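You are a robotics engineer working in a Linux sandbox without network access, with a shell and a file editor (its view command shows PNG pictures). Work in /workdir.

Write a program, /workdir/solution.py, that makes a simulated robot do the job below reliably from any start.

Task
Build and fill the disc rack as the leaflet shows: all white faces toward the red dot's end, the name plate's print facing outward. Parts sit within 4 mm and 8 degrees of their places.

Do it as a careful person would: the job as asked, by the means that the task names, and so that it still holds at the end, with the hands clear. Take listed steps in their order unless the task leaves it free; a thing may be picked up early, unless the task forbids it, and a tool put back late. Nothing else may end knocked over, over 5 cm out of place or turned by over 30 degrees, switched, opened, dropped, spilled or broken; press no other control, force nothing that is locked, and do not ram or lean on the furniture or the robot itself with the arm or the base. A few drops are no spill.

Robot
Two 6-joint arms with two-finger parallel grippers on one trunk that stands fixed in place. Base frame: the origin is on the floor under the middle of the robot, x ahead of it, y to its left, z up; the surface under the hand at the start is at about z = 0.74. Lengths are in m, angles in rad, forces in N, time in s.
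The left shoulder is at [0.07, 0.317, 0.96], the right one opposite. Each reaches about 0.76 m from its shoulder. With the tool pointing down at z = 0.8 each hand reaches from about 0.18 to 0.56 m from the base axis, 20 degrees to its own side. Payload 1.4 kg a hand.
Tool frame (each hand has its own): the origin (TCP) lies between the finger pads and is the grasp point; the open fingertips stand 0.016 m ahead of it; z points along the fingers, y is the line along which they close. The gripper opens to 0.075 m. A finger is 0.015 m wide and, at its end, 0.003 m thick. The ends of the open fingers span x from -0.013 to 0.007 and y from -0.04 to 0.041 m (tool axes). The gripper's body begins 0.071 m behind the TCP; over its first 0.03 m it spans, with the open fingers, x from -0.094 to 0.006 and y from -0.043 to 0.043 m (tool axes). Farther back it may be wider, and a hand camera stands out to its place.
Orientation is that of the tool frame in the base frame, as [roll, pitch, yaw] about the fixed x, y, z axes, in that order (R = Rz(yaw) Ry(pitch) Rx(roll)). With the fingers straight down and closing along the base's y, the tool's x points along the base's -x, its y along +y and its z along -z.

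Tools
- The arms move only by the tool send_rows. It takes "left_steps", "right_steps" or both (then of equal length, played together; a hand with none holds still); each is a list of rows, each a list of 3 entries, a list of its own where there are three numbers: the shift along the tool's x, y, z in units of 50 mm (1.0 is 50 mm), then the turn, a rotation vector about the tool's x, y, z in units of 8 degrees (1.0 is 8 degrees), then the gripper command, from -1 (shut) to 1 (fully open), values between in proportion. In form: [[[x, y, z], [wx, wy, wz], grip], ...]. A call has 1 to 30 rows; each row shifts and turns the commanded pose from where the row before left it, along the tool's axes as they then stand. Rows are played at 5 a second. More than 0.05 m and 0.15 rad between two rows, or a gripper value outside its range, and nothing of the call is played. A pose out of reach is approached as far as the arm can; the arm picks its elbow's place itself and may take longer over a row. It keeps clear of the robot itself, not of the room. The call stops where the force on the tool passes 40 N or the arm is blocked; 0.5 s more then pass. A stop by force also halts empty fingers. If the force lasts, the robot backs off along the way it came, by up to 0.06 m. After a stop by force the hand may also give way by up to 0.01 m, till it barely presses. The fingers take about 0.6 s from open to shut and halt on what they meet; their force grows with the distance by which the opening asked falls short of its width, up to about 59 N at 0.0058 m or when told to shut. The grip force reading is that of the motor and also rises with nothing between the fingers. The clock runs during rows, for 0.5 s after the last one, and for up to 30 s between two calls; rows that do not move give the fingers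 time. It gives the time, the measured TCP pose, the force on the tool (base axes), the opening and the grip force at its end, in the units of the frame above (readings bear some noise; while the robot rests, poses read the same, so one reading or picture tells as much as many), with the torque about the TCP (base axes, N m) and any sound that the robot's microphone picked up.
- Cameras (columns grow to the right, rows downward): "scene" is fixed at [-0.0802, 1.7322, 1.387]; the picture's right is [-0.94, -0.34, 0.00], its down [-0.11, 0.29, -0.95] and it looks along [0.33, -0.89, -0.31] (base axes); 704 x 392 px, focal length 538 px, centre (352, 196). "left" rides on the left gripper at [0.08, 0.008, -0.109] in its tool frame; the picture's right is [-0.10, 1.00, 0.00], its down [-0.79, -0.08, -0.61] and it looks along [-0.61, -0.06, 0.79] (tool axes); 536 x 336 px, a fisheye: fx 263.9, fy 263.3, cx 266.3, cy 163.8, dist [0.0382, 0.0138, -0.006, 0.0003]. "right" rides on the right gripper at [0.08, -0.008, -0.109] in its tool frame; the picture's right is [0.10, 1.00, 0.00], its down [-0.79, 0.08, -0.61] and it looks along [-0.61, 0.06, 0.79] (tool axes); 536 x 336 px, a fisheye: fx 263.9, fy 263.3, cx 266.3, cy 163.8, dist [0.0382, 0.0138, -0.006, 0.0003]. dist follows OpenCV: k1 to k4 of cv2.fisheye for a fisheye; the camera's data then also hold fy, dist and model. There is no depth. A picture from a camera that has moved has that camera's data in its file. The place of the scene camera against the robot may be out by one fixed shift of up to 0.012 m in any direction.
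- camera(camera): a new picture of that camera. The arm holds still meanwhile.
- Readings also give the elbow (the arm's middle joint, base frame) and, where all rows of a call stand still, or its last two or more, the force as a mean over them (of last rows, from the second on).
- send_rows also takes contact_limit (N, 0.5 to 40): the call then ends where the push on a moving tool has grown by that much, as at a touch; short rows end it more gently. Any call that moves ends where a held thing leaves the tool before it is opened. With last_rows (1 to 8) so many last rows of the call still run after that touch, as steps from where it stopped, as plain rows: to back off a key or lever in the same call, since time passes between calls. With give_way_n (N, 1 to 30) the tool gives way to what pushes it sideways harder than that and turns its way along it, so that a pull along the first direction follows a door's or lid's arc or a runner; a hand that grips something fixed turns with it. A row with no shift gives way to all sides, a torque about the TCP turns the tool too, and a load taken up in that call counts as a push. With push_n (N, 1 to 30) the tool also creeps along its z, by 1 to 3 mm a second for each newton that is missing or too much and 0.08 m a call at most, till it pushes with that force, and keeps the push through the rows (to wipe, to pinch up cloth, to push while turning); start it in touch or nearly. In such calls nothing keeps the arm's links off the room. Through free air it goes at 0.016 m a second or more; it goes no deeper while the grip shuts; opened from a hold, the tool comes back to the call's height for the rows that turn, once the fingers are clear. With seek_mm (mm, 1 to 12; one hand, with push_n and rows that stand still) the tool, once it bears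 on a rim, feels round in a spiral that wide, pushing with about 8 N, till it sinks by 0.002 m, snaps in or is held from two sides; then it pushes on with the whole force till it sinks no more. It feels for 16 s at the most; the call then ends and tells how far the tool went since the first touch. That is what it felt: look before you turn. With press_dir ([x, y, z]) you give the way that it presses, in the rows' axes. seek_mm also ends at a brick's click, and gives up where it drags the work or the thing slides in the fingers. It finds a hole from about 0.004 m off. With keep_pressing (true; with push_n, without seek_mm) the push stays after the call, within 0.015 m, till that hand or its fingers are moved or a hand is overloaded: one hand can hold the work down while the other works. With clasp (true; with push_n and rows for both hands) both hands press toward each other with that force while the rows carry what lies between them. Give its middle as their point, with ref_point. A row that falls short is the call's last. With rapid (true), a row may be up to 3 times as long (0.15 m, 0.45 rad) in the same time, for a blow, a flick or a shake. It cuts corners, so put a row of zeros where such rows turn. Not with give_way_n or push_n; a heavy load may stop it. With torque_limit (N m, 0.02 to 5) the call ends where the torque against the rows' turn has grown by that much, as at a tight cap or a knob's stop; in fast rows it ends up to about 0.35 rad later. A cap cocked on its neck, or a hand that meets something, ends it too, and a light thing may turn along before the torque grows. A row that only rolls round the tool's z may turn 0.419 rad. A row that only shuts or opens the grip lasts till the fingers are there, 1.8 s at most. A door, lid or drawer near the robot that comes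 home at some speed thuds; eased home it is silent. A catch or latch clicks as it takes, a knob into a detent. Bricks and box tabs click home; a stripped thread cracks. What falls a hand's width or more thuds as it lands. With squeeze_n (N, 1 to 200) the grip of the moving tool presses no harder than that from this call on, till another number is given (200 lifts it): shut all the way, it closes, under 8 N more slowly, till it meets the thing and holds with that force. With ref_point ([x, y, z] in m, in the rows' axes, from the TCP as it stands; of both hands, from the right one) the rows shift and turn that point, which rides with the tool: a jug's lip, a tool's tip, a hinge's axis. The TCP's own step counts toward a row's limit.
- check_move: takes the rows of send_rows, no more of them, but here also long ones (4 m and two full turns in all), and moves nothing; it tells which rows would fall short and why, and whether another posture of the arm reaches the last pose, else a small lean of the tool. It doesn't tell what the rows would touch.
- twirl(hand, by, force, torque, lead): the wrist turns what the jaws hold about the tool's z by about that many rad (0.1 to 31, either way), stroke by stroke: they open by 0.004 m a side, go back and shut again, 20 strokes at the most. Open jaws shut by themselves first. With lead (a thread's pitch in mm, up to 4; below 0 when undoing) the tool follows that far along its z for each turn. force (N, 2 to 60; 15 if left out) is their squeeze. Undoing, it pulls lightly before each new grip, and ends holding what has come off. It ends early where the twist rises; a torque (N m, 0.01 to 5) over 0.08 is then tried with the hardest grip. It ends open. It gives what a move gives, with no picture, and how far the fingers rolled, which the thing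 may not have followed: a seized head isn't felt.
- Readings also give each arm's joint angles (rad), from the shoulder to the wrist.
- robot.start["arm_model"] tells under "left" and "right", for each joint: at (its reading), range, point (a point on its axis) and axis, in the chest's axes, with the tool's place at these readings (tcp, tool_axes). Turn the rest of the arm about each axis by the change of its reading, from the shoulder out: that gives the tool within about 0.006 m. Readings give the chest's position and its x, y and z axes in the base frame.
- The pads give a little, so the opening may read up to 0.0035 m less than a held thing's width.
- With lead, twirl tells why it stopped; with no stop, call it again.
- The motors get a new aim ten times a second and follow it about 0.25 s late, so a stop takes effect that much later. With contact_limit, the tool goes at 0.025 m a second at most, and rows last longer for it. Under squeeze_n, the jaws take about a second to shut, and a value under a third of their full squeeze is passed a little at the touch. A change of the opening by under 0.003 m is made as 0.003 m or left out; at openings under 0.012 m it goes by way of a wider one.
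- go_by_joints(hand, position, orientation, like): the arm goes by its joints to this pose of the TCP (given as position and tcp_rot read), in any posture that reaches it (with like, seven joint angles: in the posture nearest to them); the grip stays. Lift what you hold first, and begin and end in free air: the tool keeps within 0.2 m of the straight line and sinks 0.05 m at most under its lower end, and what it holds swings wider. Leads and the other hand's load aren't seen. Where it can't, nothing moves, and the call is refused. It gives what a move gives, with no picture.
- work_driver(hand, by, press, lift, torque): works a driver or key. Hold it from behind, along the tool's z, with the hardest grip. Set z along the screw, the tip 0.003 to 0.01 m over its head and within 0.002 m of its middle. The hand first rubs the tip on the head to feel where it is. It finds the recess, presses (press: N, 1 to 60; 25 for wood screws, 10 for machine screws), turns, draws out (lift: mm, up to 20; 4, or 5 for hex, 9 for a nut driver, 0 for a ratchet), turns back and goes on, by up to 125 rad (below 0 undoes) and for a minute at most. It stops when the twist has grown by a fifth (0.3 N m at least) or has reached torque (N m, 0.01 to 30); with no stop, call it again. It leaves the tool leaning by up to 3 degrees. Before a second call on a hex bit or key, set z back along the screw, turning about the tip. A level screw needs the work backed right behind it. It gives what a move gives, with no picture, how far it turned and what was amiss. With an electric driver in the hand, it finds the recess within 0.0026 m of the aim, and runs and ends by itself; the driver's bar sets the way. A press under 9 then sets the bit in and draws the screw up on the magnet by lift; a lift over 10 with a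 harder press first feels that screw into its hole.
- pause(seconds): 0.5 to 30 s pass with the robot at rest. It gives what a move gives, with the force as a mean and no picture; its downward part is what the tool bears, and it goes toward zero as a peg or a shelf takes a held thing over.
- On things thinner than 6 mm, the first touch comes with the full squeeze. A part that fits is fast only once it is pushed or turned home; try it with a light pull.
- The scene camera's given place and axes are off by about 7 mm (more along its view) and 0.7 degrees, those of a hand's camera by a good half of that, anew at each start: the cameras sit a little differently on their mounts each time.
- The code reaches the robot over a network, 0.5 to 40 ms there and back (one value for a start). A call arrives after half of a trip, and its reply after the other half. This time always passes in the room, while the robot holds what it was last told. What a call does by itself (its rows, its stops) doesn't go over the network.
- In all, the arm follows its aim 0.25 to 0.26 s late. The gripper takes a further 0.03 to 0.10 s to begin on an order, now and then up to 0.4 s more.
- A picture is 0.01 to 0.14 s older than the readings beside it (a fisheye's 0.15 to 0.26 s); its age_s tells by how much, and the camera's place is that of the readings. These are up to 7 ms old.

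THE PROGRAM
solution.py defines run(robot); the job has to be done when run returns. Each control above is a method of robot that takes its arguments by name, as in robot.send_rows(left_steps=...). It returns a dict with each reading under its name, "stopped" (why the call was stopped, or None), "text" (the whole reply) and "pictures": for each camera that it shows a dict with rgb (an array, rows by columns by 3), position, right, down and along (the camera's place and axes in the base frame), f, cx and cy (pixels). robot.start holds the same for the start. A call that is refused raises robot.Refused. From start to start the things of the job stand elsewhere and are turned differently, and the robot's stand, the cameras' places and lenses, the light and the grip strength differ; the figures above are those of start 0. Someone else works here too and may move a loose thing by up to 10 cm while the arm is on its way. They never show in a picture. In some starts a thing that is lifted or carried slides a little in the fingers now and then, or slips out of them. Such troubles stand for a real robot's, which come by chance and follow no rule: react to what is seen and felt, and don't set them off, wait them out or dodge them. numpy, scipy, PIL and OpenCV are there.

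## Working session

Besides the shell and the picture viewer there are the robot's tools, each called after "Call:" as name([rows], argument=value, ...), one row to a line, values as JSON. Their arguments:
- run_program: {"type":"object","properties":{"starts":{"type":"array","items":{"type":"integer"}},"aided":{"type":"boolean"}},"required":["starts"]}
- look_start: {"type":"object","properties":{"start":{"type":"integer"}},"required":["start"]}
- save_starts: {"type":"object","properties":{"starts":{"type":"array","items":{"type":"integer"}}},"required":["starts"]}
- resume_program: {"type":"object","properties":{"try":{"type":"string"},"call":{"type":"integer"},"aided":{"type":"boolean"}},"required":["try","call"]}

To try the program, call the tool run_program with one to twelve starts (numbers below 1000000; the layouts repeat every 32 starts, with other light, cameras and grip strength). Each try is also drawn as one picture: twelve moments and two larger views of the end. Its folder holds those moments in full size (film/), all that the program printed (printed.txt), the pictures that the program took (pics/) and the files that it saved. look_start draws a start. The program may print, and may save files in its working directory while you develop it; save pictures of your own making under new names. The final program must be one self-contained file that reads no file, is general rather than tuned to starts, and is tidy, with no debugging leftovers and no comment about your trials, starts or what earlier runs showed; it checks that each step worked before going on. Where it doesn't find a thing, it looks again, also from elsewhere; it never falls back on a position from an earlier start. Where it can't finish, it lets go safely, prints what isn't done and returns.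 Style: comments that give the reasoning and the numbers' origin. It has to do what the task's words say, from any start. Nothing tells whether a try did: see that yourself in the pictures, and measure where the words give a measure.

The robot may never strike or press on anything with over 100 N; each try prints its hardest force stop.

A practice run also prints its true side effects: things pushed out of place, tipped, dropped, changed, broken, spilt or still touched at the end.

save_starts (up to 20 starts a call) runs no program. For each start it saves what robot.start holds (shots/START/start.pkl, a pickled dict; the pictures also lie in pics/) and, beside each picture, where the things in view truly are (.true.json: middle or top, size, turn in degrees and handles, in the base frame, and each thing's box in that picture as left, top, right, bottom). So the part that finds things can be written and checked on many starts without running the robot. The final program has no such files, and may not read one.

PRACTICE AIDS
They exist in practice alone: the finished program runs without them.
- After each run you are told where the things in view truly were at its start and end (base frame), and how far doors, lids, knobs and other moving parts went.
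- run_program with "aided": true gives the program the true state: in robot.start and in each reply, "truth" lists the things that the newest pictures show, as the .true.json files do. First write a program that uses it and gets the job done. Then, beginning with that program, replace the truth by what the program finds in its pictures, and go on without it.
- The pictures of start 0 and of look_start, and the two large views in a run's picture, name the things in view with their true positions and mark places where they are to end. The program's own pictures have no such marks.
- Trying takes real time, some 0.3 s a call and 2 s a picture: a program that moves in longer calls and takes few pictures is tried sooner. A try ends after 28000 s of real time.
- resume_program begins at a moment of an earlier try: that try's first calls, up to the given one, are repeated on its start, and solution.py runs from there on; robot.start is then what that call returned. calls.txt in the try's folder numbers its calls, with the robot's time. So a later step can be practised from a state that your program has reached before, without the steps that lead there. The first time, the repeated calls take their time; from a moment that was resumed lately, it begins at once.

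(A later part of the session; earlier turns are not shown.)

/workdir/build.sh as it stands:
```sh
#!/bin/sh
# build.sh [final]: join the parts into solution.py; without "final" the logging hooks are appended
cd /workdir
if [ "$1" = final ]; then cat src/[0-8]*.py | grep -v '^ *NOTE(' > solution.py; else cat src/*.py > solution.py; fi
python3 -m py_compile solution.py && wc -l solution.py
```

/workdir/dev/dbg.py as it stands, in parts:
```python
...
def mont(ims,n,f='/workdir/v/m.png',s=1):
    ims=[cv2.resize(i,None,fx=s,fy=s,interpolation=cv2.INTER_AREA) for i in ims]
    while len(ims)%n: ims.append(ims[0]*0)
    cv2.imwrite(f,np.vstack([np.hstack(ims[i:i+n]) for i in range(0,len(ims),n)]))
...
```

Call:
resume_program(try="031_start273", call=740)

```text
start 273: the program ran to its end; ended at 968 s after 6 calls; force stops 0; side effects: none; picture: runs/032_start273/film.png
truly, at the start (base frame, m): rack plinth middle [0.458, 0.109, 0.761], turned -75.0 degrees; rack rail middle [0.296, 0.402, 0.764], turned 75.0 degrees; divider middle [0.445, 0.451, 0.767], turned -99.0 degrees; divider middle [0.44, 0.415, 0.767], turned -99.0 degrees; divider middle [0.434, 0.38, 0.767], turned -99.0 degrees; divider middle [0.429, 0.344, 0.767], turned -99.0 degrees; divider middle [0.511, 0.441, 0.767], turned -99.0 degrees; divider middle [0.505, 0.405, 0.767], turned -99.0 degrees; divider middle [0.5, 0.37, 0.767], turned -99.0 degrees; name plate middle [0.556, 0.379, 0.761], turned -99.0 degrees; show disc middle [0.199, -0.059, 0.745], turned 95.0 degrees; show disc middle [0.371, -0.147, 0.745], turned -76.0 degrees; show disc middle [0.213, -0.193, 0.745], turned -143.0 degrees; show disc middle [0.442, -0.099, 0.745], turned -91.0 degrees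; show disc middle [0.463, -0.178, 0.745], turned -68.0 degrees; show disc middle [0.333, -0.308, 0.745], turned 98.0 degrees
truly, at the end (base frame, m): rack plinth middle [0.458, 0.109, 0.761], turned -75.0 degrees; rack rail middle [0.475, 0.113, 0.792], turned 105.0 degrees; divider middle [0.46, 0.169, 0.795], turned -75.0 degrees; divider middle [0.466, 0.151, 0.795], turned -75.0 degrees; divider middle [0.47, 0.132, 0.795], turned -75.0 degrees; divider middle [0.475, 0.113, 0.795], turned -75.0 degrees; divider middle [0.48, 0.094, 0.795], turned -75.0 degrees; divider middle [0.49, 0.057, 0.795], turned -75.0 degrees; name plate middle [0.418, 0.099, 0.774], turned -75.0 degrees; show disc middle [0.457, 0.179, 0.809], turned -165.0 degrees; show disc middle [0.468, 0.142, 0.809], turned -165.0 degrees; show disc middle [0.463, 0.161, 0.809], turned -165.0 degrees; show disc middle [0.473, 0.122, 0.809], turned -165.0 degrees; show disc middle [0.482, 0.085, 0.809], turned -165.0 degrees; show disc middle [0.477, 0.103, 0.809], turned -165.0 degrees; show disc middle [0.487, 0.066, 0.809], turned -165.0 degrees
(np.float32(0.27275229), np.True_) [np.float64(0.8), np.float64(0.74), np.float64(0.44), np.float64(0.99), np.float64(0.98), 0.0, np.float64(0.98), np.float64(0.78), np.float64(0.86), np.float64(0.96), np.float64(0.96), np.float64(0.93), np.float64(0.86), np.float64(0.81), np.float64(0.81), np.float64(0.91), np.float64(0.94)]
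(np.float32(0.40791178), np.True_)
robot 968s, real 8s, cpu 3s, 2 pictures
```

```bash
cd /workdir; ./build.sh final; cd dev; ls ../runs/032_start273/pics | tail -4; python3 - <<'E'
import glob,cv2
from dbg import mont
mont([cv2.resize(cv2.imread(p)[::-1,::-1],None,fx=2.4,fy=2.4,interpolation=cv2.INTER_CUBIC) for p in sorted(glob.glob('/workdir/runs/032_start273/pics/*.png'))[-2:]],1)
E
```

```text
1960 solution.py
796_left.json
796_left.png
799_left.json
799_left.png
```

View /workdir/v/m.png

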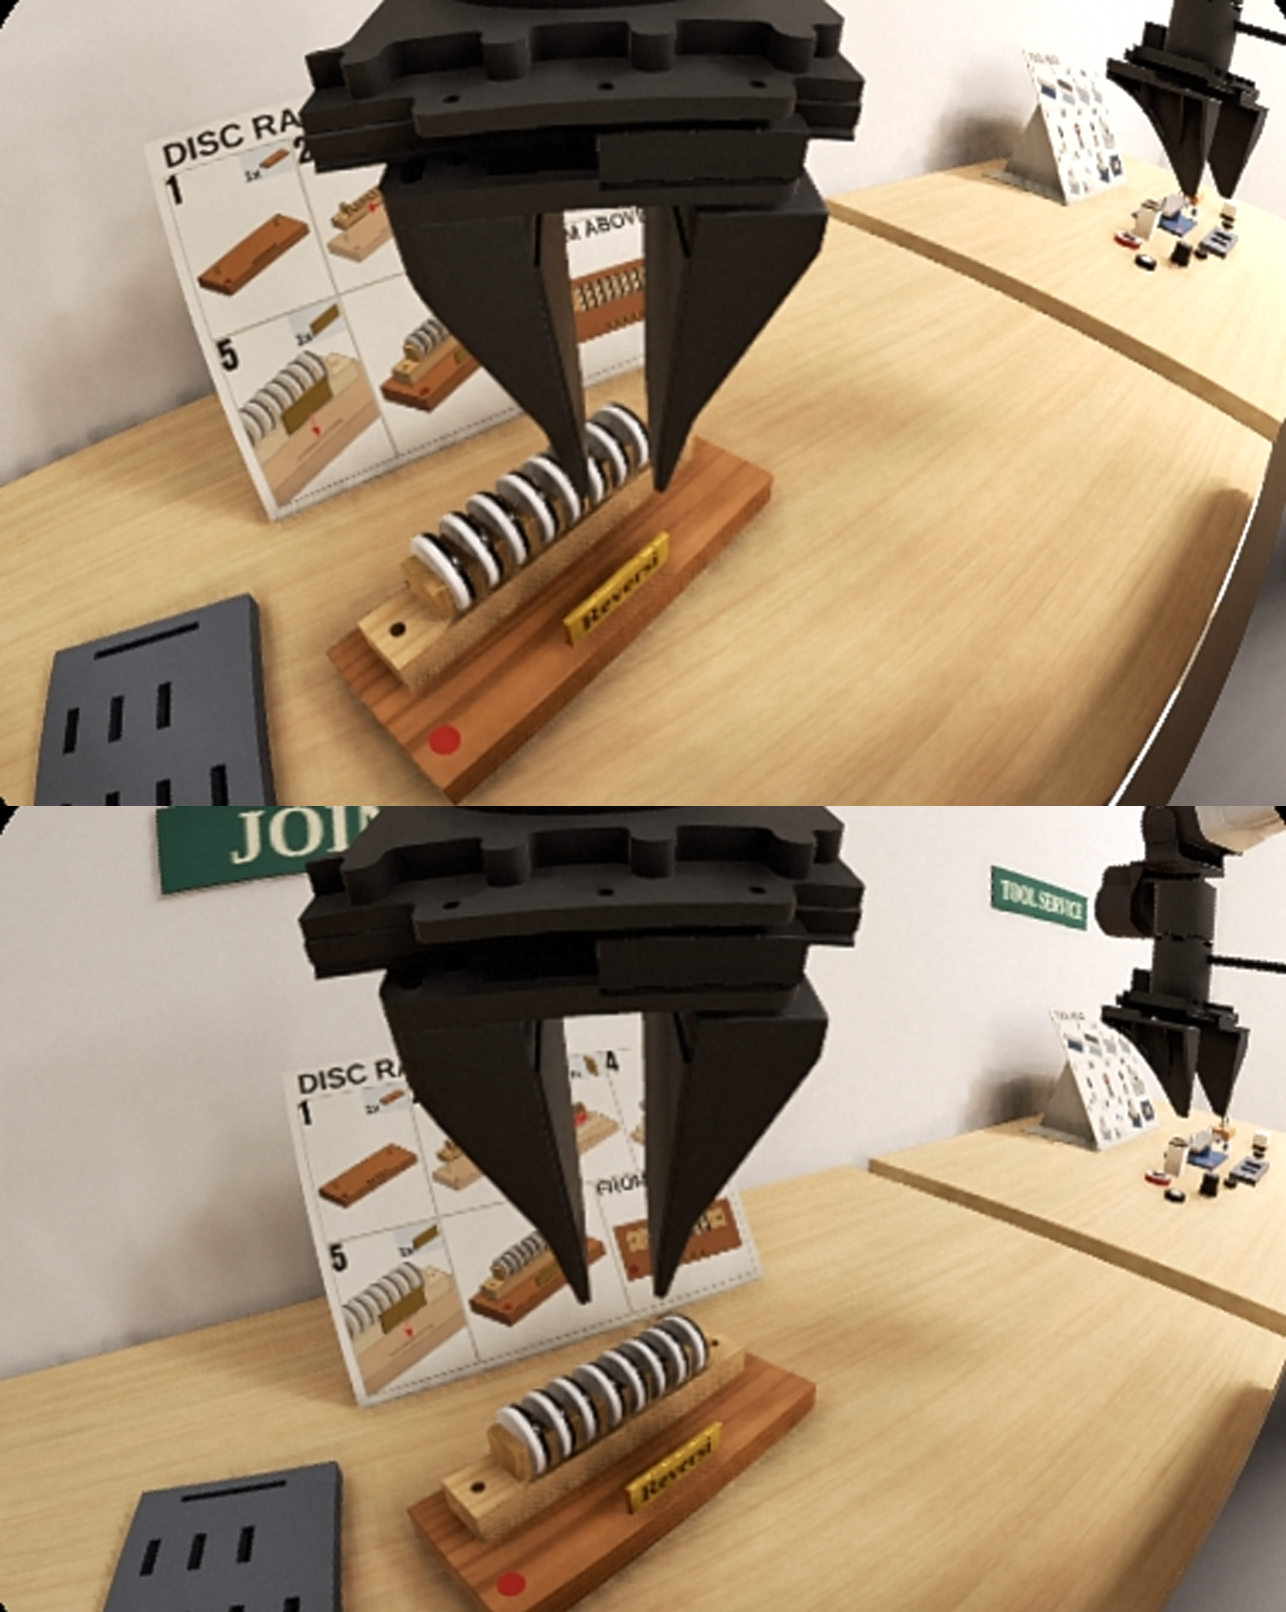

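```bash
cd /workdir; grep -nE "NOTE|open\(|pickle|dbg|import |truth|print\(" solution.py; grep -niE "trial|start [0-9]|earlier run|layout|practice|debug" solution.py; awk 'length>100' solution.py | wc -l; md5sum solution.py
```

```text
11:from functools import cached_property
12:from itertools import compress, islice, product
13:from types import SimpleNamespace
15:import cv2
16:import numpy as np
17:from scipy.spatial import ConvexHull
18:from scipy.spatial.transform import Rotation
1905:                    print(f"Trying again, as {setback}.")
1933:            print(f"Going on, though {setback}.")  # each step looks again for what it needs
1958:            print(f"Giving up, as {setback}.")
1960:        print("Not put in: " + ", ".join(part.name for part in job.to_do) + ".")
719:        def best_of(trials):
720:            moved = pixels + (trials @ (motion @ modes.T).T).reshape(len(trials), -1, 2)
724:            merit = hits @ weights / weights.sum() - 0.004 * (trials ** 2).sum(1)
725:            merit -= sum(length((trials - step) * sizes) < 2 for step in given)
726:            return trials[np.argsort(-merit)[:25]]
0
9d8eb1c0e9f36989406d6ca741cfb750  solution.py
```

Call:
run_program(starts=[22,23,24,25,26,27,28,29,30,31])

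```text
start 22: the program ran to its end; ended at 864 s after 679 calls; force stops 0; side effects: none; picture: runs/033_start22/film.png
truly, at the start (base frame, m): rack plinth middle [0.429, 0.255, 0.761], turned -95.0 degrees; rack rail middle [0.254, 0.38, 0.764], turned -119.0 degrees; divider middle [0.399, 0.584, 0.767], turned -92.0 degrees; divider middle [0.398, 0.548, 0.767], turned -92.0 degrees; divider middle [0.396, 0.512, 0.767], turned -92.0 degrees; divider middle [0.395, 0.476, 0.767], turned -92.0 degrees; divider middle [0.465, 0.582, 0.767], turned -92.0 degrees; divider middle [0.464, 0.546, 0.767], turned -92.0 degrees; divider middle [0.462, 0.51, 0.767], turned -92.0 degrees; name plate middle [0.517, 0.525, 0.761], turned -92.0 degrees; show disc middle [0.309, 0.111, 0.745], turned 73.0 degrees; show disc middle [0.196, 0.014, 0.745], turned -112.0 degrees; show disc middle [0.487, -0.092, 0.745], turned -3.0 degrees; show disc middle [0.389, 0.072, 0.745], turned -86.0 degrees; show disc middle [0.296, -0.007, 0.745], turned -58.0 degrees; show disc middle [0.317, 0.213, 0.745], turned -158.0 degrees
truly, at the end (base frame, m): rack plinth middle [0.429, 0.255, 0.761], turned -95.0 degrees; rack rail middle [0.446, 0.254, 0.792], turned -95.0 degrees; divider middle [0.451, 0.312, 0.795], turned -95.0 degrees; divider middle [0.449, 0.293, 0.795], turned -95.0 degrees; divider middle [0.446, 0.254, 0.795], turned -95.0 degrees; divider middle [0.444, 0.235, 0.795], turned -95.0 degrees; divider middle [0.442, 0.215, 0.795], turned -95.0 degrees; divider middle [0.441, 0.196, 0.795], turned -95.0 degrees; name plate middle [0.387, 0.26, 0.774], turned -95.0 degrees; show disc middle [0.448, 0.283, 0.809], turned 175.0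 degrees; show disc middle [0.452, 0.323, 0.809], turned -5.0 degrees; show disc middle [0.442, 0.206, 0.809], turned -5.0 degrees; show disc middle [0.444, 0.244, 0.809], turned 175.0 degrees; show disc middle [0.451, 0.303, 0.809], turned 175.0 degrees; show disc middle [0.447, 0.264, 0.809], turned 175.0 degrees; show disc middle [0.443, 0.225, 0.809], turned 175.0 degrees

start 23: the program ran to its end; ended at 758 s after 600 calls; force stops 0; side effects: none; picture: runs/033_start23/film.png
truly, at the start (base frame, m): rack plinth middle [0.506, 0.253, 0.761], turned -89.0 degrees; rack rail middle [0.354, 0.304, 0.764], turned 102.0 degrees; divider middle [0.474, 0.63, 0.767], turned -118.0 degrees; divider middle [0.457, 0.598, 0.767], turned -118.0 degrees; divider middle [0.44, 0.566, 0.767], turned -118.0 degrees; divider middle [0.423, 0.535, 0.767], turned -118.0 degrees; divider middle [0.532, 0.598, 0.767], turned -118.0 degrees; divider middle [0.515, 0.566, 0.767], turned -118.0 degrees; divider middle [0.498, 0.535, 0.767], turned -118.0 degrees; name plate middle [0.554, 0.525, 0.761], turned -118.0 degrees; show disc middle [0.256, 0.203, 0.745], turned -55.0 degrees; show disc middle [0.278, 0.017, 0.745], turned -116.0 degrees; show disc middle [0.359, -0.12, 0.745], turned 97.0 degrees; show disc middle [0.39, 0.126, 0.745], turned -85.0 degrees; show disc middle [0.454, -0.02, 0.745], turned -92.0 degrees; show disc middle [0.558, -0.008, 0.745], turned 22.0 degrees
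truly, at the end (base frame, m): rack plinth middle [0.506, 0.253, 0.761], turned -89.0 degrees; rack rail middle [0.523, 0.253, 0.792], turned 91.0 degrees; divider middle [0.524, 0.214, 0.795], turned -89.0 degrees; divider middle [0.524, 0.194, 0.795], turned -89.0 degrees; name plate middle [0.464, 0.253, 0.774], turned -89.0 degrees; show disc middle [0.524, 0.281, 0.809], turned 1.0 degrees; show disc middle [0.523, 0.321, 0.809], turned 1.0 degrees; show disc middle [0.523, 0.263, 0.809], turned -179.0 degrees; show disc middle [0.524, 0.244, 0.809], turned -179.0 degrees; show disc middle [0.524, 0.223, 0.809], turned -179.0 degrees; show disc middle [0.525, 0.184, 0.809], turned -179.0 degrees; show disc middle [0.524, 0.205, 0.809], turned -179.0 degrees; show disc middle [0.523, 0.302, 0.809], turned -179.0 degrees; slotted block middle [0.494, 0.557, 0.748], turned -118.0 degrees

start 24: the program ran to its end; ended at 851 s after 649 calls; force stops 0; side effects: none; picture: runs/033_start24/film.png
truly, at the start (base frame, m): rack plinth middle [0.469, 0.174, 0.761], turned 85.0 degrees; rack rail middle [0.319, 0.182, 0.764], turned 75.0 degrees; divider middle [0.391, 0.485, 0.767], turned -92.0 degrees; divider middle [0.39, 0.449, 0.767], turned -92.0 degrees; divider middle [0.389, 0.413, 0.767], turned -92.0 degrees; divider middle [0.387, 0.377, 0.767], turned -92.0 degrees; divider middle [0.457, 0.483, 0.767], turned -92.0 degrees; divider middle [0.456, 0.447, 0.767], turned -92.0 degrees; divider middle [0.455, 0.411, 0.767], turned -92.0 degrees; name plate middle [0.509, 0.427, 0.761], turned -92.0 degrees; show disc middle [0.274, -0.057, 0.745], turned -132.0 degrees; show disc middle [0.328, -0.165, 0.745], turned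 -60.0 degrees; show disc middle [0.621, -0.272, 0.745], turned -174.0 degrees; show disc middle [0.427, -0.057, 0.745], turned -76.0 degrees; show disc middle [0.462, -0.191, 0.745], turned -90.0 degrees; show disc middle [0.604, -0.196, 0.745], turned 91.0 degrees
truly, at the end (base frame, m): rack plinth middle [0.469, 0.174, 0.761], turned 85.0 degrees; rack rail middle [0.45, 0.176, 0.792], turned 85.0 degrees; divider middle [0.445, 0.117, 0.795], turned -95.0 degrees; divider middle [0.449, 0.156, 0.795], turned -95.0 degrees; divider middle [0.45, 0.176, 0.795], turned -95.0 degrees; divider middle [0.452, 0.195, 0.795], turned -95.0 degrees; divider middle [0.453, 0.214, 0.795], turned -95.0 degrees; divider middle [0.455, 0.234, 0.795], turned -95.0 degrees; name plate middle [0.511, 0.171, 0.774], turned 85.0 degrees; show disc middle [0.445, 0.108, 0.809], turned -5.0 degrees; show disc middle [0.447, 0.128, 0.809], turned -5.0 degrees; show disc middle [0.456, 0.244, 0.809], turned 176.0 degrees; show disc middle [0.45, 0.167, 0.809], turned -5.0 degrees; show disc middle [0.452, 0.186, 0.809], turned -5.0 degrees; show disc middle [0.454, 0.224, 0.809], turned -5.0 degrees; show disc middle [0.453, 0.205, 0.809], turned -5.0 degrees
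Trying again, as the rail is not where it was.

start 25: the program ran to its end; ended at 947 s after 698 calls; force stops 0; side effects: none; picture: runs/033_start25/film.png
truly, at the start (base frame, m): rack plinth middle [0.385, 0.206, 0.761], turned -90.0 degrees; rack rail middle [0.241, 0.262, 0.764], turned 70.0 degrees; divider middle [0.35, 0.604, 0.767], turned -111.0 degrees; divider middle [0.337, 0.571, 0.767], turned -111.0 degrees; divider middle [0.325, 0.537, 0.767], turned -111.0 degrees; divider middle [0.312, 0.503, 0.767], turned -111.0 degrees; divider middle [0.412, 0.581, 0.767], turned -111.0 degrees; divider middle [0.399, 0.547, 0.767], turned -111.0 degrees; divider middle [0.386, 0.514, 0.767], turned -111.0 degrees; name plate middle [0.443, 0.511, 0.761], turned -111.0 degrees; show disc middle [0.204, -0.136, 0.745], turned 173.0 degrees; show disc middle [0.302, -0.102, 0.745], turned -89.0 degrees; show disc middle [0.242, 0.098, 0.745], turned 111.0 degrees; show disc middle [0.366, 0.011, 0.745], turned -86.0 degrees; show disc middle [0.295, 0.019, 0.745], turned -95.0 degrees; show disc middle [0.396, -0.106, 0.745], turned -116.0 degrees
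truly, at the end (base frame, m): rack plinth middle [0.433, 0.206, 0.761], turned -90.0 degrees; rack rail middle [0.451, 0.206, 0.792], turned 90.0 degrees; divider middle [0.451, 0.226, 0.795], turned -90.0 degrees; divider middle [0.451, 0.206, 0.795], turned -90.0 degrees; divider middle [0.451, 0.187, 0.795], turned -90.0 degrees; divider middle [0.451, 0.167, 0.795], turned -90.0 degrees; divider middle [0.451, 0.148, 0.795], turned -90.0 degrees; name plate middle [0.391, 0.206, 0.774], turned -90.0 degrees; show disc middle [0.451, 0.274, 0.809], turned 180.0 degrees; show disc middle [0.45, 0.215, 0.809], turned 180.0 degrees; show disc middle [0.451, 0.255, 0.809], turned 180.0 degrees; show disc middle [0.451, 0.177, 0.809], turned 180.0 degrees; show disc middle [0.451, 0.235, 0.809], turned 180.0 degrees; show disc middle [0.451, 0.158, 0.809], turned 0.0 degrees; show disc middle [0.45, 0.196, 0.809], turned 180.0 degrees; show disc middle [0.45, 0.138, 0.809], turned 180.0 degrees
Trying again, as no free place is known for the rail.

start 26: the program ran to its end; ended at 207 s after 132 calls; force stops 0; side effects: none; picture: runs/033_start26/film.png
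truly, at the start (base frame, m): rack plinth middle [0.451, 0.318, 0.761], turned -99.0 degrees; rack rail middle [0.268, 0.249, 0.764], turned -80.0 degrees; divider middle [0.426, 0.686, 0.767], turned -125.0 degrees; divider middle [0.406, 0.657, 0.767], turned -125.0 degrees; divider middle [0.385, 0.627, 0.767], turned -125.0 degrees; divider middle [0.365, 0.597, 0.767], turned -125.0 degrees; divider middle [0.48, 0.648, 0.767], turned -125.0 degrees; divider middle [0.46, 0.619, 0.767], turned -125.0 degrees; divider middle [0.439, 0.589, 0.767], turned -125.0 degrees; name plate middle [0.494, 0.573, 0.761], turned -125.0 degrees; show disc middle [0.338, -0.055, 0.745], turned 174.0 degrees; show disc middle [0.254, 0.057, 0.745], turned -92.0 degrees; show disc middle [0.534, -0.002, 0.745], turned -12.0 degrees; show disc middle [0.407, 0.126, 0.745], turned -82.0 degrees; show disc middle [0.423, 0.038, 0.745], turned -103.0 degrees; show disc middle [0.424, -0.061, 0.745], turned -151.0 degrees
truly, at the end (base frame, m): rack plinth middle [0.451, 0.318, 0.761], turned -99.0 degrees; rack rail middle [0.469, 0.314, 0.792], turned -99.0 degrees; divider middle [0.426, 0.686, 0.767], turned -125.0 degrees; divider middle [0.406, 0.657, 0.767], turned -125.0 degrees; divider middle [0.385, 0.627, 0.767], turned -125.0 degrees; divider middle [0.365, 0.597, 0.767], turned -125.0 degrees; divider middle [0.48, 0.648, 0.767], turned -125.0 degrees; divider middle [0.46, 0.619, 0.767], turned -125.0 degrees; divider middle [0.439, 0.589, 0.767], turned -125.0 degrees; name plate middle [0.494, 0.573, 0.761], turned -125.0 degrees; show disc middle [0.338, -0.055, 0.745], turned 174.0 degrees; show disc middle [0.254, 0.057, 0.745], turned -92.0 degrees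; show disc middle [0.534, -0.002, 0.745], turned -12.0 degrees; show disc middle [0.407, 0.126, 0.745], turned -82.0 degrees; show disc middle [0.423, 0.038, 0.745], turned -103.0 degrees; show disc middle [0.424, -0.061, 0.745], turned -151.0 degrees
Trying again, as no free place is known for the rail.
Trying again, as the divider no. 1 is out of reach.
Trying again, as the divider no. 1 is out of reach.
Trying again, as the divider no. 1 is out of reach.
Trying again, as the divider no. 1 is out of reach.
Trying again, as the divider no. 1 is out of reach.
Trying again, as the divider no. 1 is out of reach.
Trying again, as the divider no. 1 is out of reach.
Trying again, as the divider no. 1 is out of reach.
Trying again, as the divider no. 1 is out of reach.
Trying again, as the divider no. 1 is out of reach.
Trying again, as the divider no. 1 is out of reach.
Giving up, as the divider no. 1 is out of reach.
Not put in: divider no. 1, divider no. 2, divider no. 3, divider no. 4, divider no. 5, divider no. 6, divider no. 7, disc no. 1, disc no. 2, disc no. 3, disc no. 4, disc no. 5, disc no. 6, disc no. 7, disc no. 8, name plate.

start 27: the program ran to its end; ended at 850 s after 681 calls; force stops 0; side effects: none; picture: runs/033_start27/film.png
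truly, at the start (base frame, m): rack plinth middle [0.553, 0.226, 0.761], turned -106.0 degrees; rack rail middle [0.41, 0.193, 0.764], turned -84.0 degrees; divider middle [0.418, 0.621, 0.767], turned -127.0 degrees; divider middle [0.397, 0.593, 0.767], turned -127.0 degrees; divider middle [0.375, 0.564, 0.767], turned -127.0 degrees; divider middle [0.353, 0.535, 0.767], turned -127.0 degrees; divider middle [0.471, 0.582, 0.767], turned -127.0 degrees; divider middle [0.449, 0.553, 0.767], turned -127.0 degrees; divider middle [0.428, 0.524, 0.767], turned -127.0 degrees; name plate middle [0.482, 0.506, 0.761], turned -127.0 degrees; show disc middle [0.486, -0.155, 0.745], turned 69.0 degrees; show disc middle [0.374, -0.091, 0.745], turned -71.0 degrees; show disc middle [0.298, 0.191, 0.745], turned 22.0 degrees; show disc middle [0.469, 0.009, 0.745], turned -99.0 degrees; show disc middle [0.452, -0.084, 0.745], turned -90.0 degrees; show disc middle [0.566, -0.19, 0.745], turned -152.0 degrees
truly, at the end (base frame, m): rack plinth middle [0.525, 0.233, 0.761], turned -106.0 degrees; rack rail middle [0.542, 0.228, 0.792], turned -106.0 degrees; divider middle [0.542, 0.228, 0.795], turned -106.0 degrees; divider middle [0.537, 0.21, 0.795], turned -106.0 degrees; divider middle [0.531, 0.191, 0.795], turned -106.0 degrees; divider middle [0.526, 0.172, 0.795], turned -106.0 degrees; name plate middle [0.485, 0.245, 0.774], turned -106.0 degrees; show disc middle [0.535, 0.201, 0.809], turned 164.0 degrees; show disc middle [0.551, 0.257, 0.809], turned 164.0 degrees; show disc middle [0.557, 0.275, 0.809], turned -16.0 degrees; show disc middle [0.54, 0.219, 0.809], turned 164.0 degrees; show disc middle [0.545, 0.238, 0.809], turned 164.0 degrees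; show disc middle [0.528, 0.181, 0.809], turned -17.0 degrees; show disc middle [0.523, 0.163, 0.809], turned 164.0 degrees; show disc middle [0.562, 0.294, 0.809], turned -17.0 degrees; slotted block middle [0.428, 0.547, 0.748], turned -127.0 degrees

start 28: the program ran to its end; ended at 1480 s after 1159 calls; force stops 0; side effects: none; picture: runs/033_start28/film.png
truly, at the start (base frame, m): rack plinth middle [0.494, -0.138, 0.761], turned -87.0 degrees; rack rail middle [0.288, -0.332, 0.764], turned 146.0 degrees; divider middle [0.427, 0.203, 0.767], turned -102.0 degrees; divider middle [0.419, 0.168, 0.767], turned -102.0 degrees; divider middle [0.412, 0.133, 0.767], turned -102.0 degrees; divider middle [0.404, 0.098, 0.767], turned -102.0 degrees; divider middle [0.491, 0.19, 0.767], turned -102.0 degrees; divider middle [0.484, 0.154, 0.767], turned -102.0 degrees; divider middle [0.476, 0.119, 0.767], turned -102.0 degrees; name plate middle [0.533, 0.126, 0.761], turned -102.0 degrees; show disc middle [0.263, -0.082, 0.745], turned 85.0 degrees; show disc middle [0.336, -0.457, 0.745], turned -80.0 degrees; show disc middle [0.287, -0.536, 0.745], turned 11.0 degrees; show disc middle [0.44, -0.358, 0.745], turned -94.0 degrees; show disc middle [0.438, -0.459, 0.745], turned -95.0 degrees; show disc middle [0.553, -0.504, 0.745], turned -3.0 degrees
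truly, at the end (base frame, m): rack plinth middle [0.498, -0.138, 0.761], turned -86.0 degrees; rack rail middle [0.516, -0.136, 0.792], turned 94.0 degrees; divider middle [0.512, -0.078, 0.795], turned -86.0 degrees; divider middle [0.514, -0.098, 0.795], turned -86.0 degrees; divider middle [0.515, -0.117, 0.795], turned -86.0 degrees; divider middle [0.516, -0.137, 0.795], turned -86.0 degrees; divider middle [0.518, -0.156, 0.795], turned -86.0 degrees; divider middle [0.519, -0.175, 0.795], turned -86.0 degrees; divider middle [0.52, -0.195, 0.795], turned -86.0 degrees; name plate middle [0.457, -0.14, 0.774], turned -87.0 degrees; show disc middle [0.512, -0.069, 0.809], turned 4.0 degrees; show disc middle [0.514, -0.107, 0.809], turned 4.0 degrees; show disc middle [0.516, -0.127, 0.809], turned -176.0 degrees; show disc middle [0.513, -0.089, 0.809], turned -176.0 degrees; show disc middle [0.517, -0.147, 0.809], turned -177.0 degrees; show disc middle [0.521, -0.205, 0.809], turned -177.0 degrees
Trying again, as the divider no. 7 does not go in.
Trying again, as the divider no. 7 does not go in.

start 29: the program ran to its end; ended at 844 s after 692 calls; force stops 0; side effects: none; picture: runs/033_start29/film.png
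truly, at the start (base frame, m): rack plinth middle [0.604, 0.312, 0.761], turned -102.0 degrees; rack rail middle [0.398, 0.23, 0.764], turned -64.0 degrees; divider middle [0.397, 0.627, 0.767], turned -94.0 degrees; divider middle [0.395, 0.591, 0.767], turned -94.0 degrees; divider middle [0.392, 0.555, 0.767], turned -94.0 degrees; divider middle [0.39, 0.519, 0.767], turned -94.0 degrees; divider middle [0.463, 0.622, 0.767], turned -94.0 degrees; divider middle [0.461, 0.587, 0.767], turned -94.0 degrees; divider middle [0.458, 0.551, 0.767], turned -94.0 degrees; name plate middle [0.513, 0.565, 0.761], turned -94.0 degrees; show disc middle [0.477, 0.424, 0.745], turned -161.0 degrees; show disc middle [0.462, -0.023, 0.745], turned -80.0 degrees; show disc middle [0.421, 0.045, 0.745], turned -175.0 degrees; show disc middle [0.544, 0.082, 0.745], turned -100.0 degrees; show disc middle [0.562, 0.0, 0.745], turned -123.0 degrees; show disc middle [0.638, -0.094, 0.745], turned 45.0 degrees
truly, at the end (base frame, m): rack plinth middle [0.525, 0.308, 0.761], turned -102.0 degrees; rack rail middle [0.542, 0.304, 0.792], turned -102.0 degrees; divider middle [0.529, 0.247, 0.795], turned -102.0 degrees; name plate middle [0.483, 0.317, 0.774], turned -102.0 degrees; show disc middle [0.556, 0.372, 0.809], turned 168.0 degrees; show disc middle [0.543, 0.314, 0.809], turned 168.0 degrees; show disc middle [0.551, 0.352, 0.809], turned 168.0 degrees; show disc middle [0.54, 0.294, 0.809], turned 168.0 degrees; show disc middle [0.536, 0.275, 0.809], turned 168.0 degrees; show disc middle [0.532, 0.257, 0.809], turned 168.0 degrees; show disc middle [0.528, 0.238, 0.809], turned 168.0 degrees; show disc middle [0.548, 0.333, 0.809], turned -13.0 degrees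; slotted block middle [0.446, 0.569, 0.748], turned -93.0 degrees

start 30: the program ran to its end; ended at 895 s after 681 calls; force stops 0; side effects: none; picture: runs/033_start30/film.png
truly, at the start (base frame, m): rack plinth middle [0.563, 0.311, 0.761], turned -97.0 degrees; rack rail middle [0.448, 0.294, 0.764], turned -91.0 degrees; divider middle [0.385, 0.607, 0.767], turned -90.0 degrees; divider middle [0.385, 0.571, 0.767], turned -90.0 degrees; divider middle [0.385, 0.535, 0.767], turned -90.0 degrees; divider middle [0.385, 0.499, 0.767], turned -90.0 degrees; divider middle [0.451, 0.607, 0.767], turned -90.0 degrees; divider middle [0.451, 0.571, 0.767], turned -90.0 degrees; divider middle [0.451, 0.535, 0.767], turned -90.0 degrees; name plate middle [0.505, 0.553, 0.761], turned -90.0 degrees; show disc middle [0.353, 0.221, 0.745], turned -78.0 degrees; show disc middle [0.4, 0.053, 0.745], turned -58.0 degrees; show disc middle [0.42, -0.149, 0.745], turned 62.0 degrees; show disc middle [0.525, 0.091, 0.745], turned -73.0 degrees; show disc middle [0.479, -0.015, 0.745], turned -77.0 degrees; show disc middle [0.573, -0.051, 0.745], turned 122.0 degrees
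truly, at the end (base frame, m): rack plinth middle [0.535, 0.313, 0.761], turned -97.0 degrees; rack rail middle [0.552, 0.311, 0.792], turned -97.0 degrees; divider middle [0.548, 0.272, 0.795], turned -97.0 degrees; divider middle [0.545, 0.253, 0.795], turned -97.0 degrees; name plate middle [0.494, 0.319, 0.774], turned -97.0 degrees; show disc middle [0.556, 0.34, 0.809], turned -7.0 degrees; show disc middle [0.558, 0.359, 0.809], turned 173.0 degrees; show disc middle [0.553, 0.32, 0.809], turned 173.0 degrees; show disc middle [0.549, 0.282, 0.809], turned 173.0 degrees; show disc middle [0.551, 0.301, 0.809], turned 173.0 degrees; show disc middle [0.546, 0.262, 0.809], turned 172.0 degrees; show disc middle [0.545, 0.243, 0.809], turned 173.0 degrees; show disc middle [0.562, 0.379, 0.809], turned -7.0 degrees; slotted block middle [0.438, 0.553, 0.748], turned -90.0 degrees

start 31: the program ran to its end; ended at 1576 s after 1154 calls; force stops 0; side effects: none; picture: runs/033_start31/film.png
truly, at the start (base frame, m): rack plinth middle [0.553, 0.172, 0.761], turned -83.0 degrees; rack rail middle [0.356, 0.26, 0.764], turned -71.0 degrees; divider middle [0.541, 0.521, 0.767], turned -112.0 degrees; divider middle [0.528, 0.488, 0.767], turned -112.0 degrees; divider middle [0.514, 0.454, 0.767], turned -112.0 degrees; divider middle [0.501, 0.421, 0.767], turned -112.0 degrees; divider middle [0.603, 0.496, 0.767], turned -112.0 degrees; divider middle [0.589, 0.463, 0.767], turned -112.0 degrees; divider middle [0.576, 0.43, 0.767], turned -112.0 degrees; name plate middle [0.633, 0.426, 0.761], turned -112.0 degrees; show disc middle [0.348, -0.171, 0.745], turned 154.0 degrees; show disc middle [0.447, -0.17, 0.745], turned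 -74.0 degrees; show disc middle [0.342, 0.045, 0.745], turned 171.0 degrees; show disc middle [0.504, -0.021, 0.745], turned -76.0 degrees; show disc middle [0.519, -0.2, 0.745], turned -118.0 degrees; show disc middle [0.431, -0.026, 0.745], turned -89.0 degrees
truly, at the end (base frame, m): rack plinth middle [0.496, 0.164, 0.761], turned -84.0 degrees; rack rail middle [0.514, 0.165, 0.792], turned -84.0 degrees; divider middle [0.508, 0.224, 0.795], turned -84.0 degrees; divider middle [0.51, 0.204, 0.795], turned -84.0 degrees; divider middle [0.512, 0.185, 0.795], turned -84.0 degrees; divider middle [0.514, 0.165, 0.795], turned -84.0 degrees; divider middle [0.515, 0.146, 0.795], turned -84.0 degrees; name plate middle [0.454, 0.159, 0.774], turned -84.0 degrees; show disc middle [0.509, 0.215, 0.809], turned -174.0 degrees; show disc middle [0.513, 0.175, 0.809], turned -174.0 degrees; show disc middle [0.507, 0.234, 0.809], turned -174.0 degrees; show disc middle [0.514, 0.155, 0.809], turned -174.0 degrees; show disc middle [0.516, 0.136, 0.809], turned -174.0 degrees; show disc middle [0.51, 0.195, 0.809], turned 6.0 degrees; show disc middle [0.519, 0.117, 0.809], turned -174.0 degrees; show disc middle [0.521, 0.097, 0.809], turned 6.0 degrees
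Trying again, as the divider no. 1 is out of reach.
Trying again, as no picture shows the divider no. 1.
Trying again, as no picture shows the divider no. 1.
Trying again, as no picture shows the divider no. 1.
Trying again, as no picture shows the divider no. 1.
Trying again, as no picture shows the divider no. 1.
```

Call:
save_starts(starts=[22,23,24,25,26,27,28,29,30,31])

```text
shots/22: start.pkl, pics/000_scene.true.json, pics/000_right.true.json, pics/000_left.true.json
shots/23: start.pkl, pics/000_scene.true.json, pics/000_right.true.json, pics/000_left.true.json
shots/24: start.pkl, pics/000_scene.true.json, pics/000_right.true.json, pics/000_left.true.json
shots/25: start.pkl, pics/000_scene.true.json, pics/000_right.true.json, pics/000_left.true.json
shots/26: start.pkl, pics/000_scene.true.json, pics/000_right.true.json, pics/000_left.true.json
shots/27: start.pkl, pics/000_scene.true.json, pics/000_right.true.json, pics/000_left.true.json
shots/28: start.pkl, pics/000_scene.true.json, pics/000_right.true.json, pics/000_left.true.json
shots/29: start.pkl, pics/000_scene.true.json, pics/000_right.true.json, pics/000_left.true.json
shots/30: start.pkl, pics/000_scene.true.json, pics/000_right.true.json, pics/000_left.true.json
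shots/31: start.pkl, pics/000_scene.true.json, pics/000_right.true.json, pics/000_left.true.json
```

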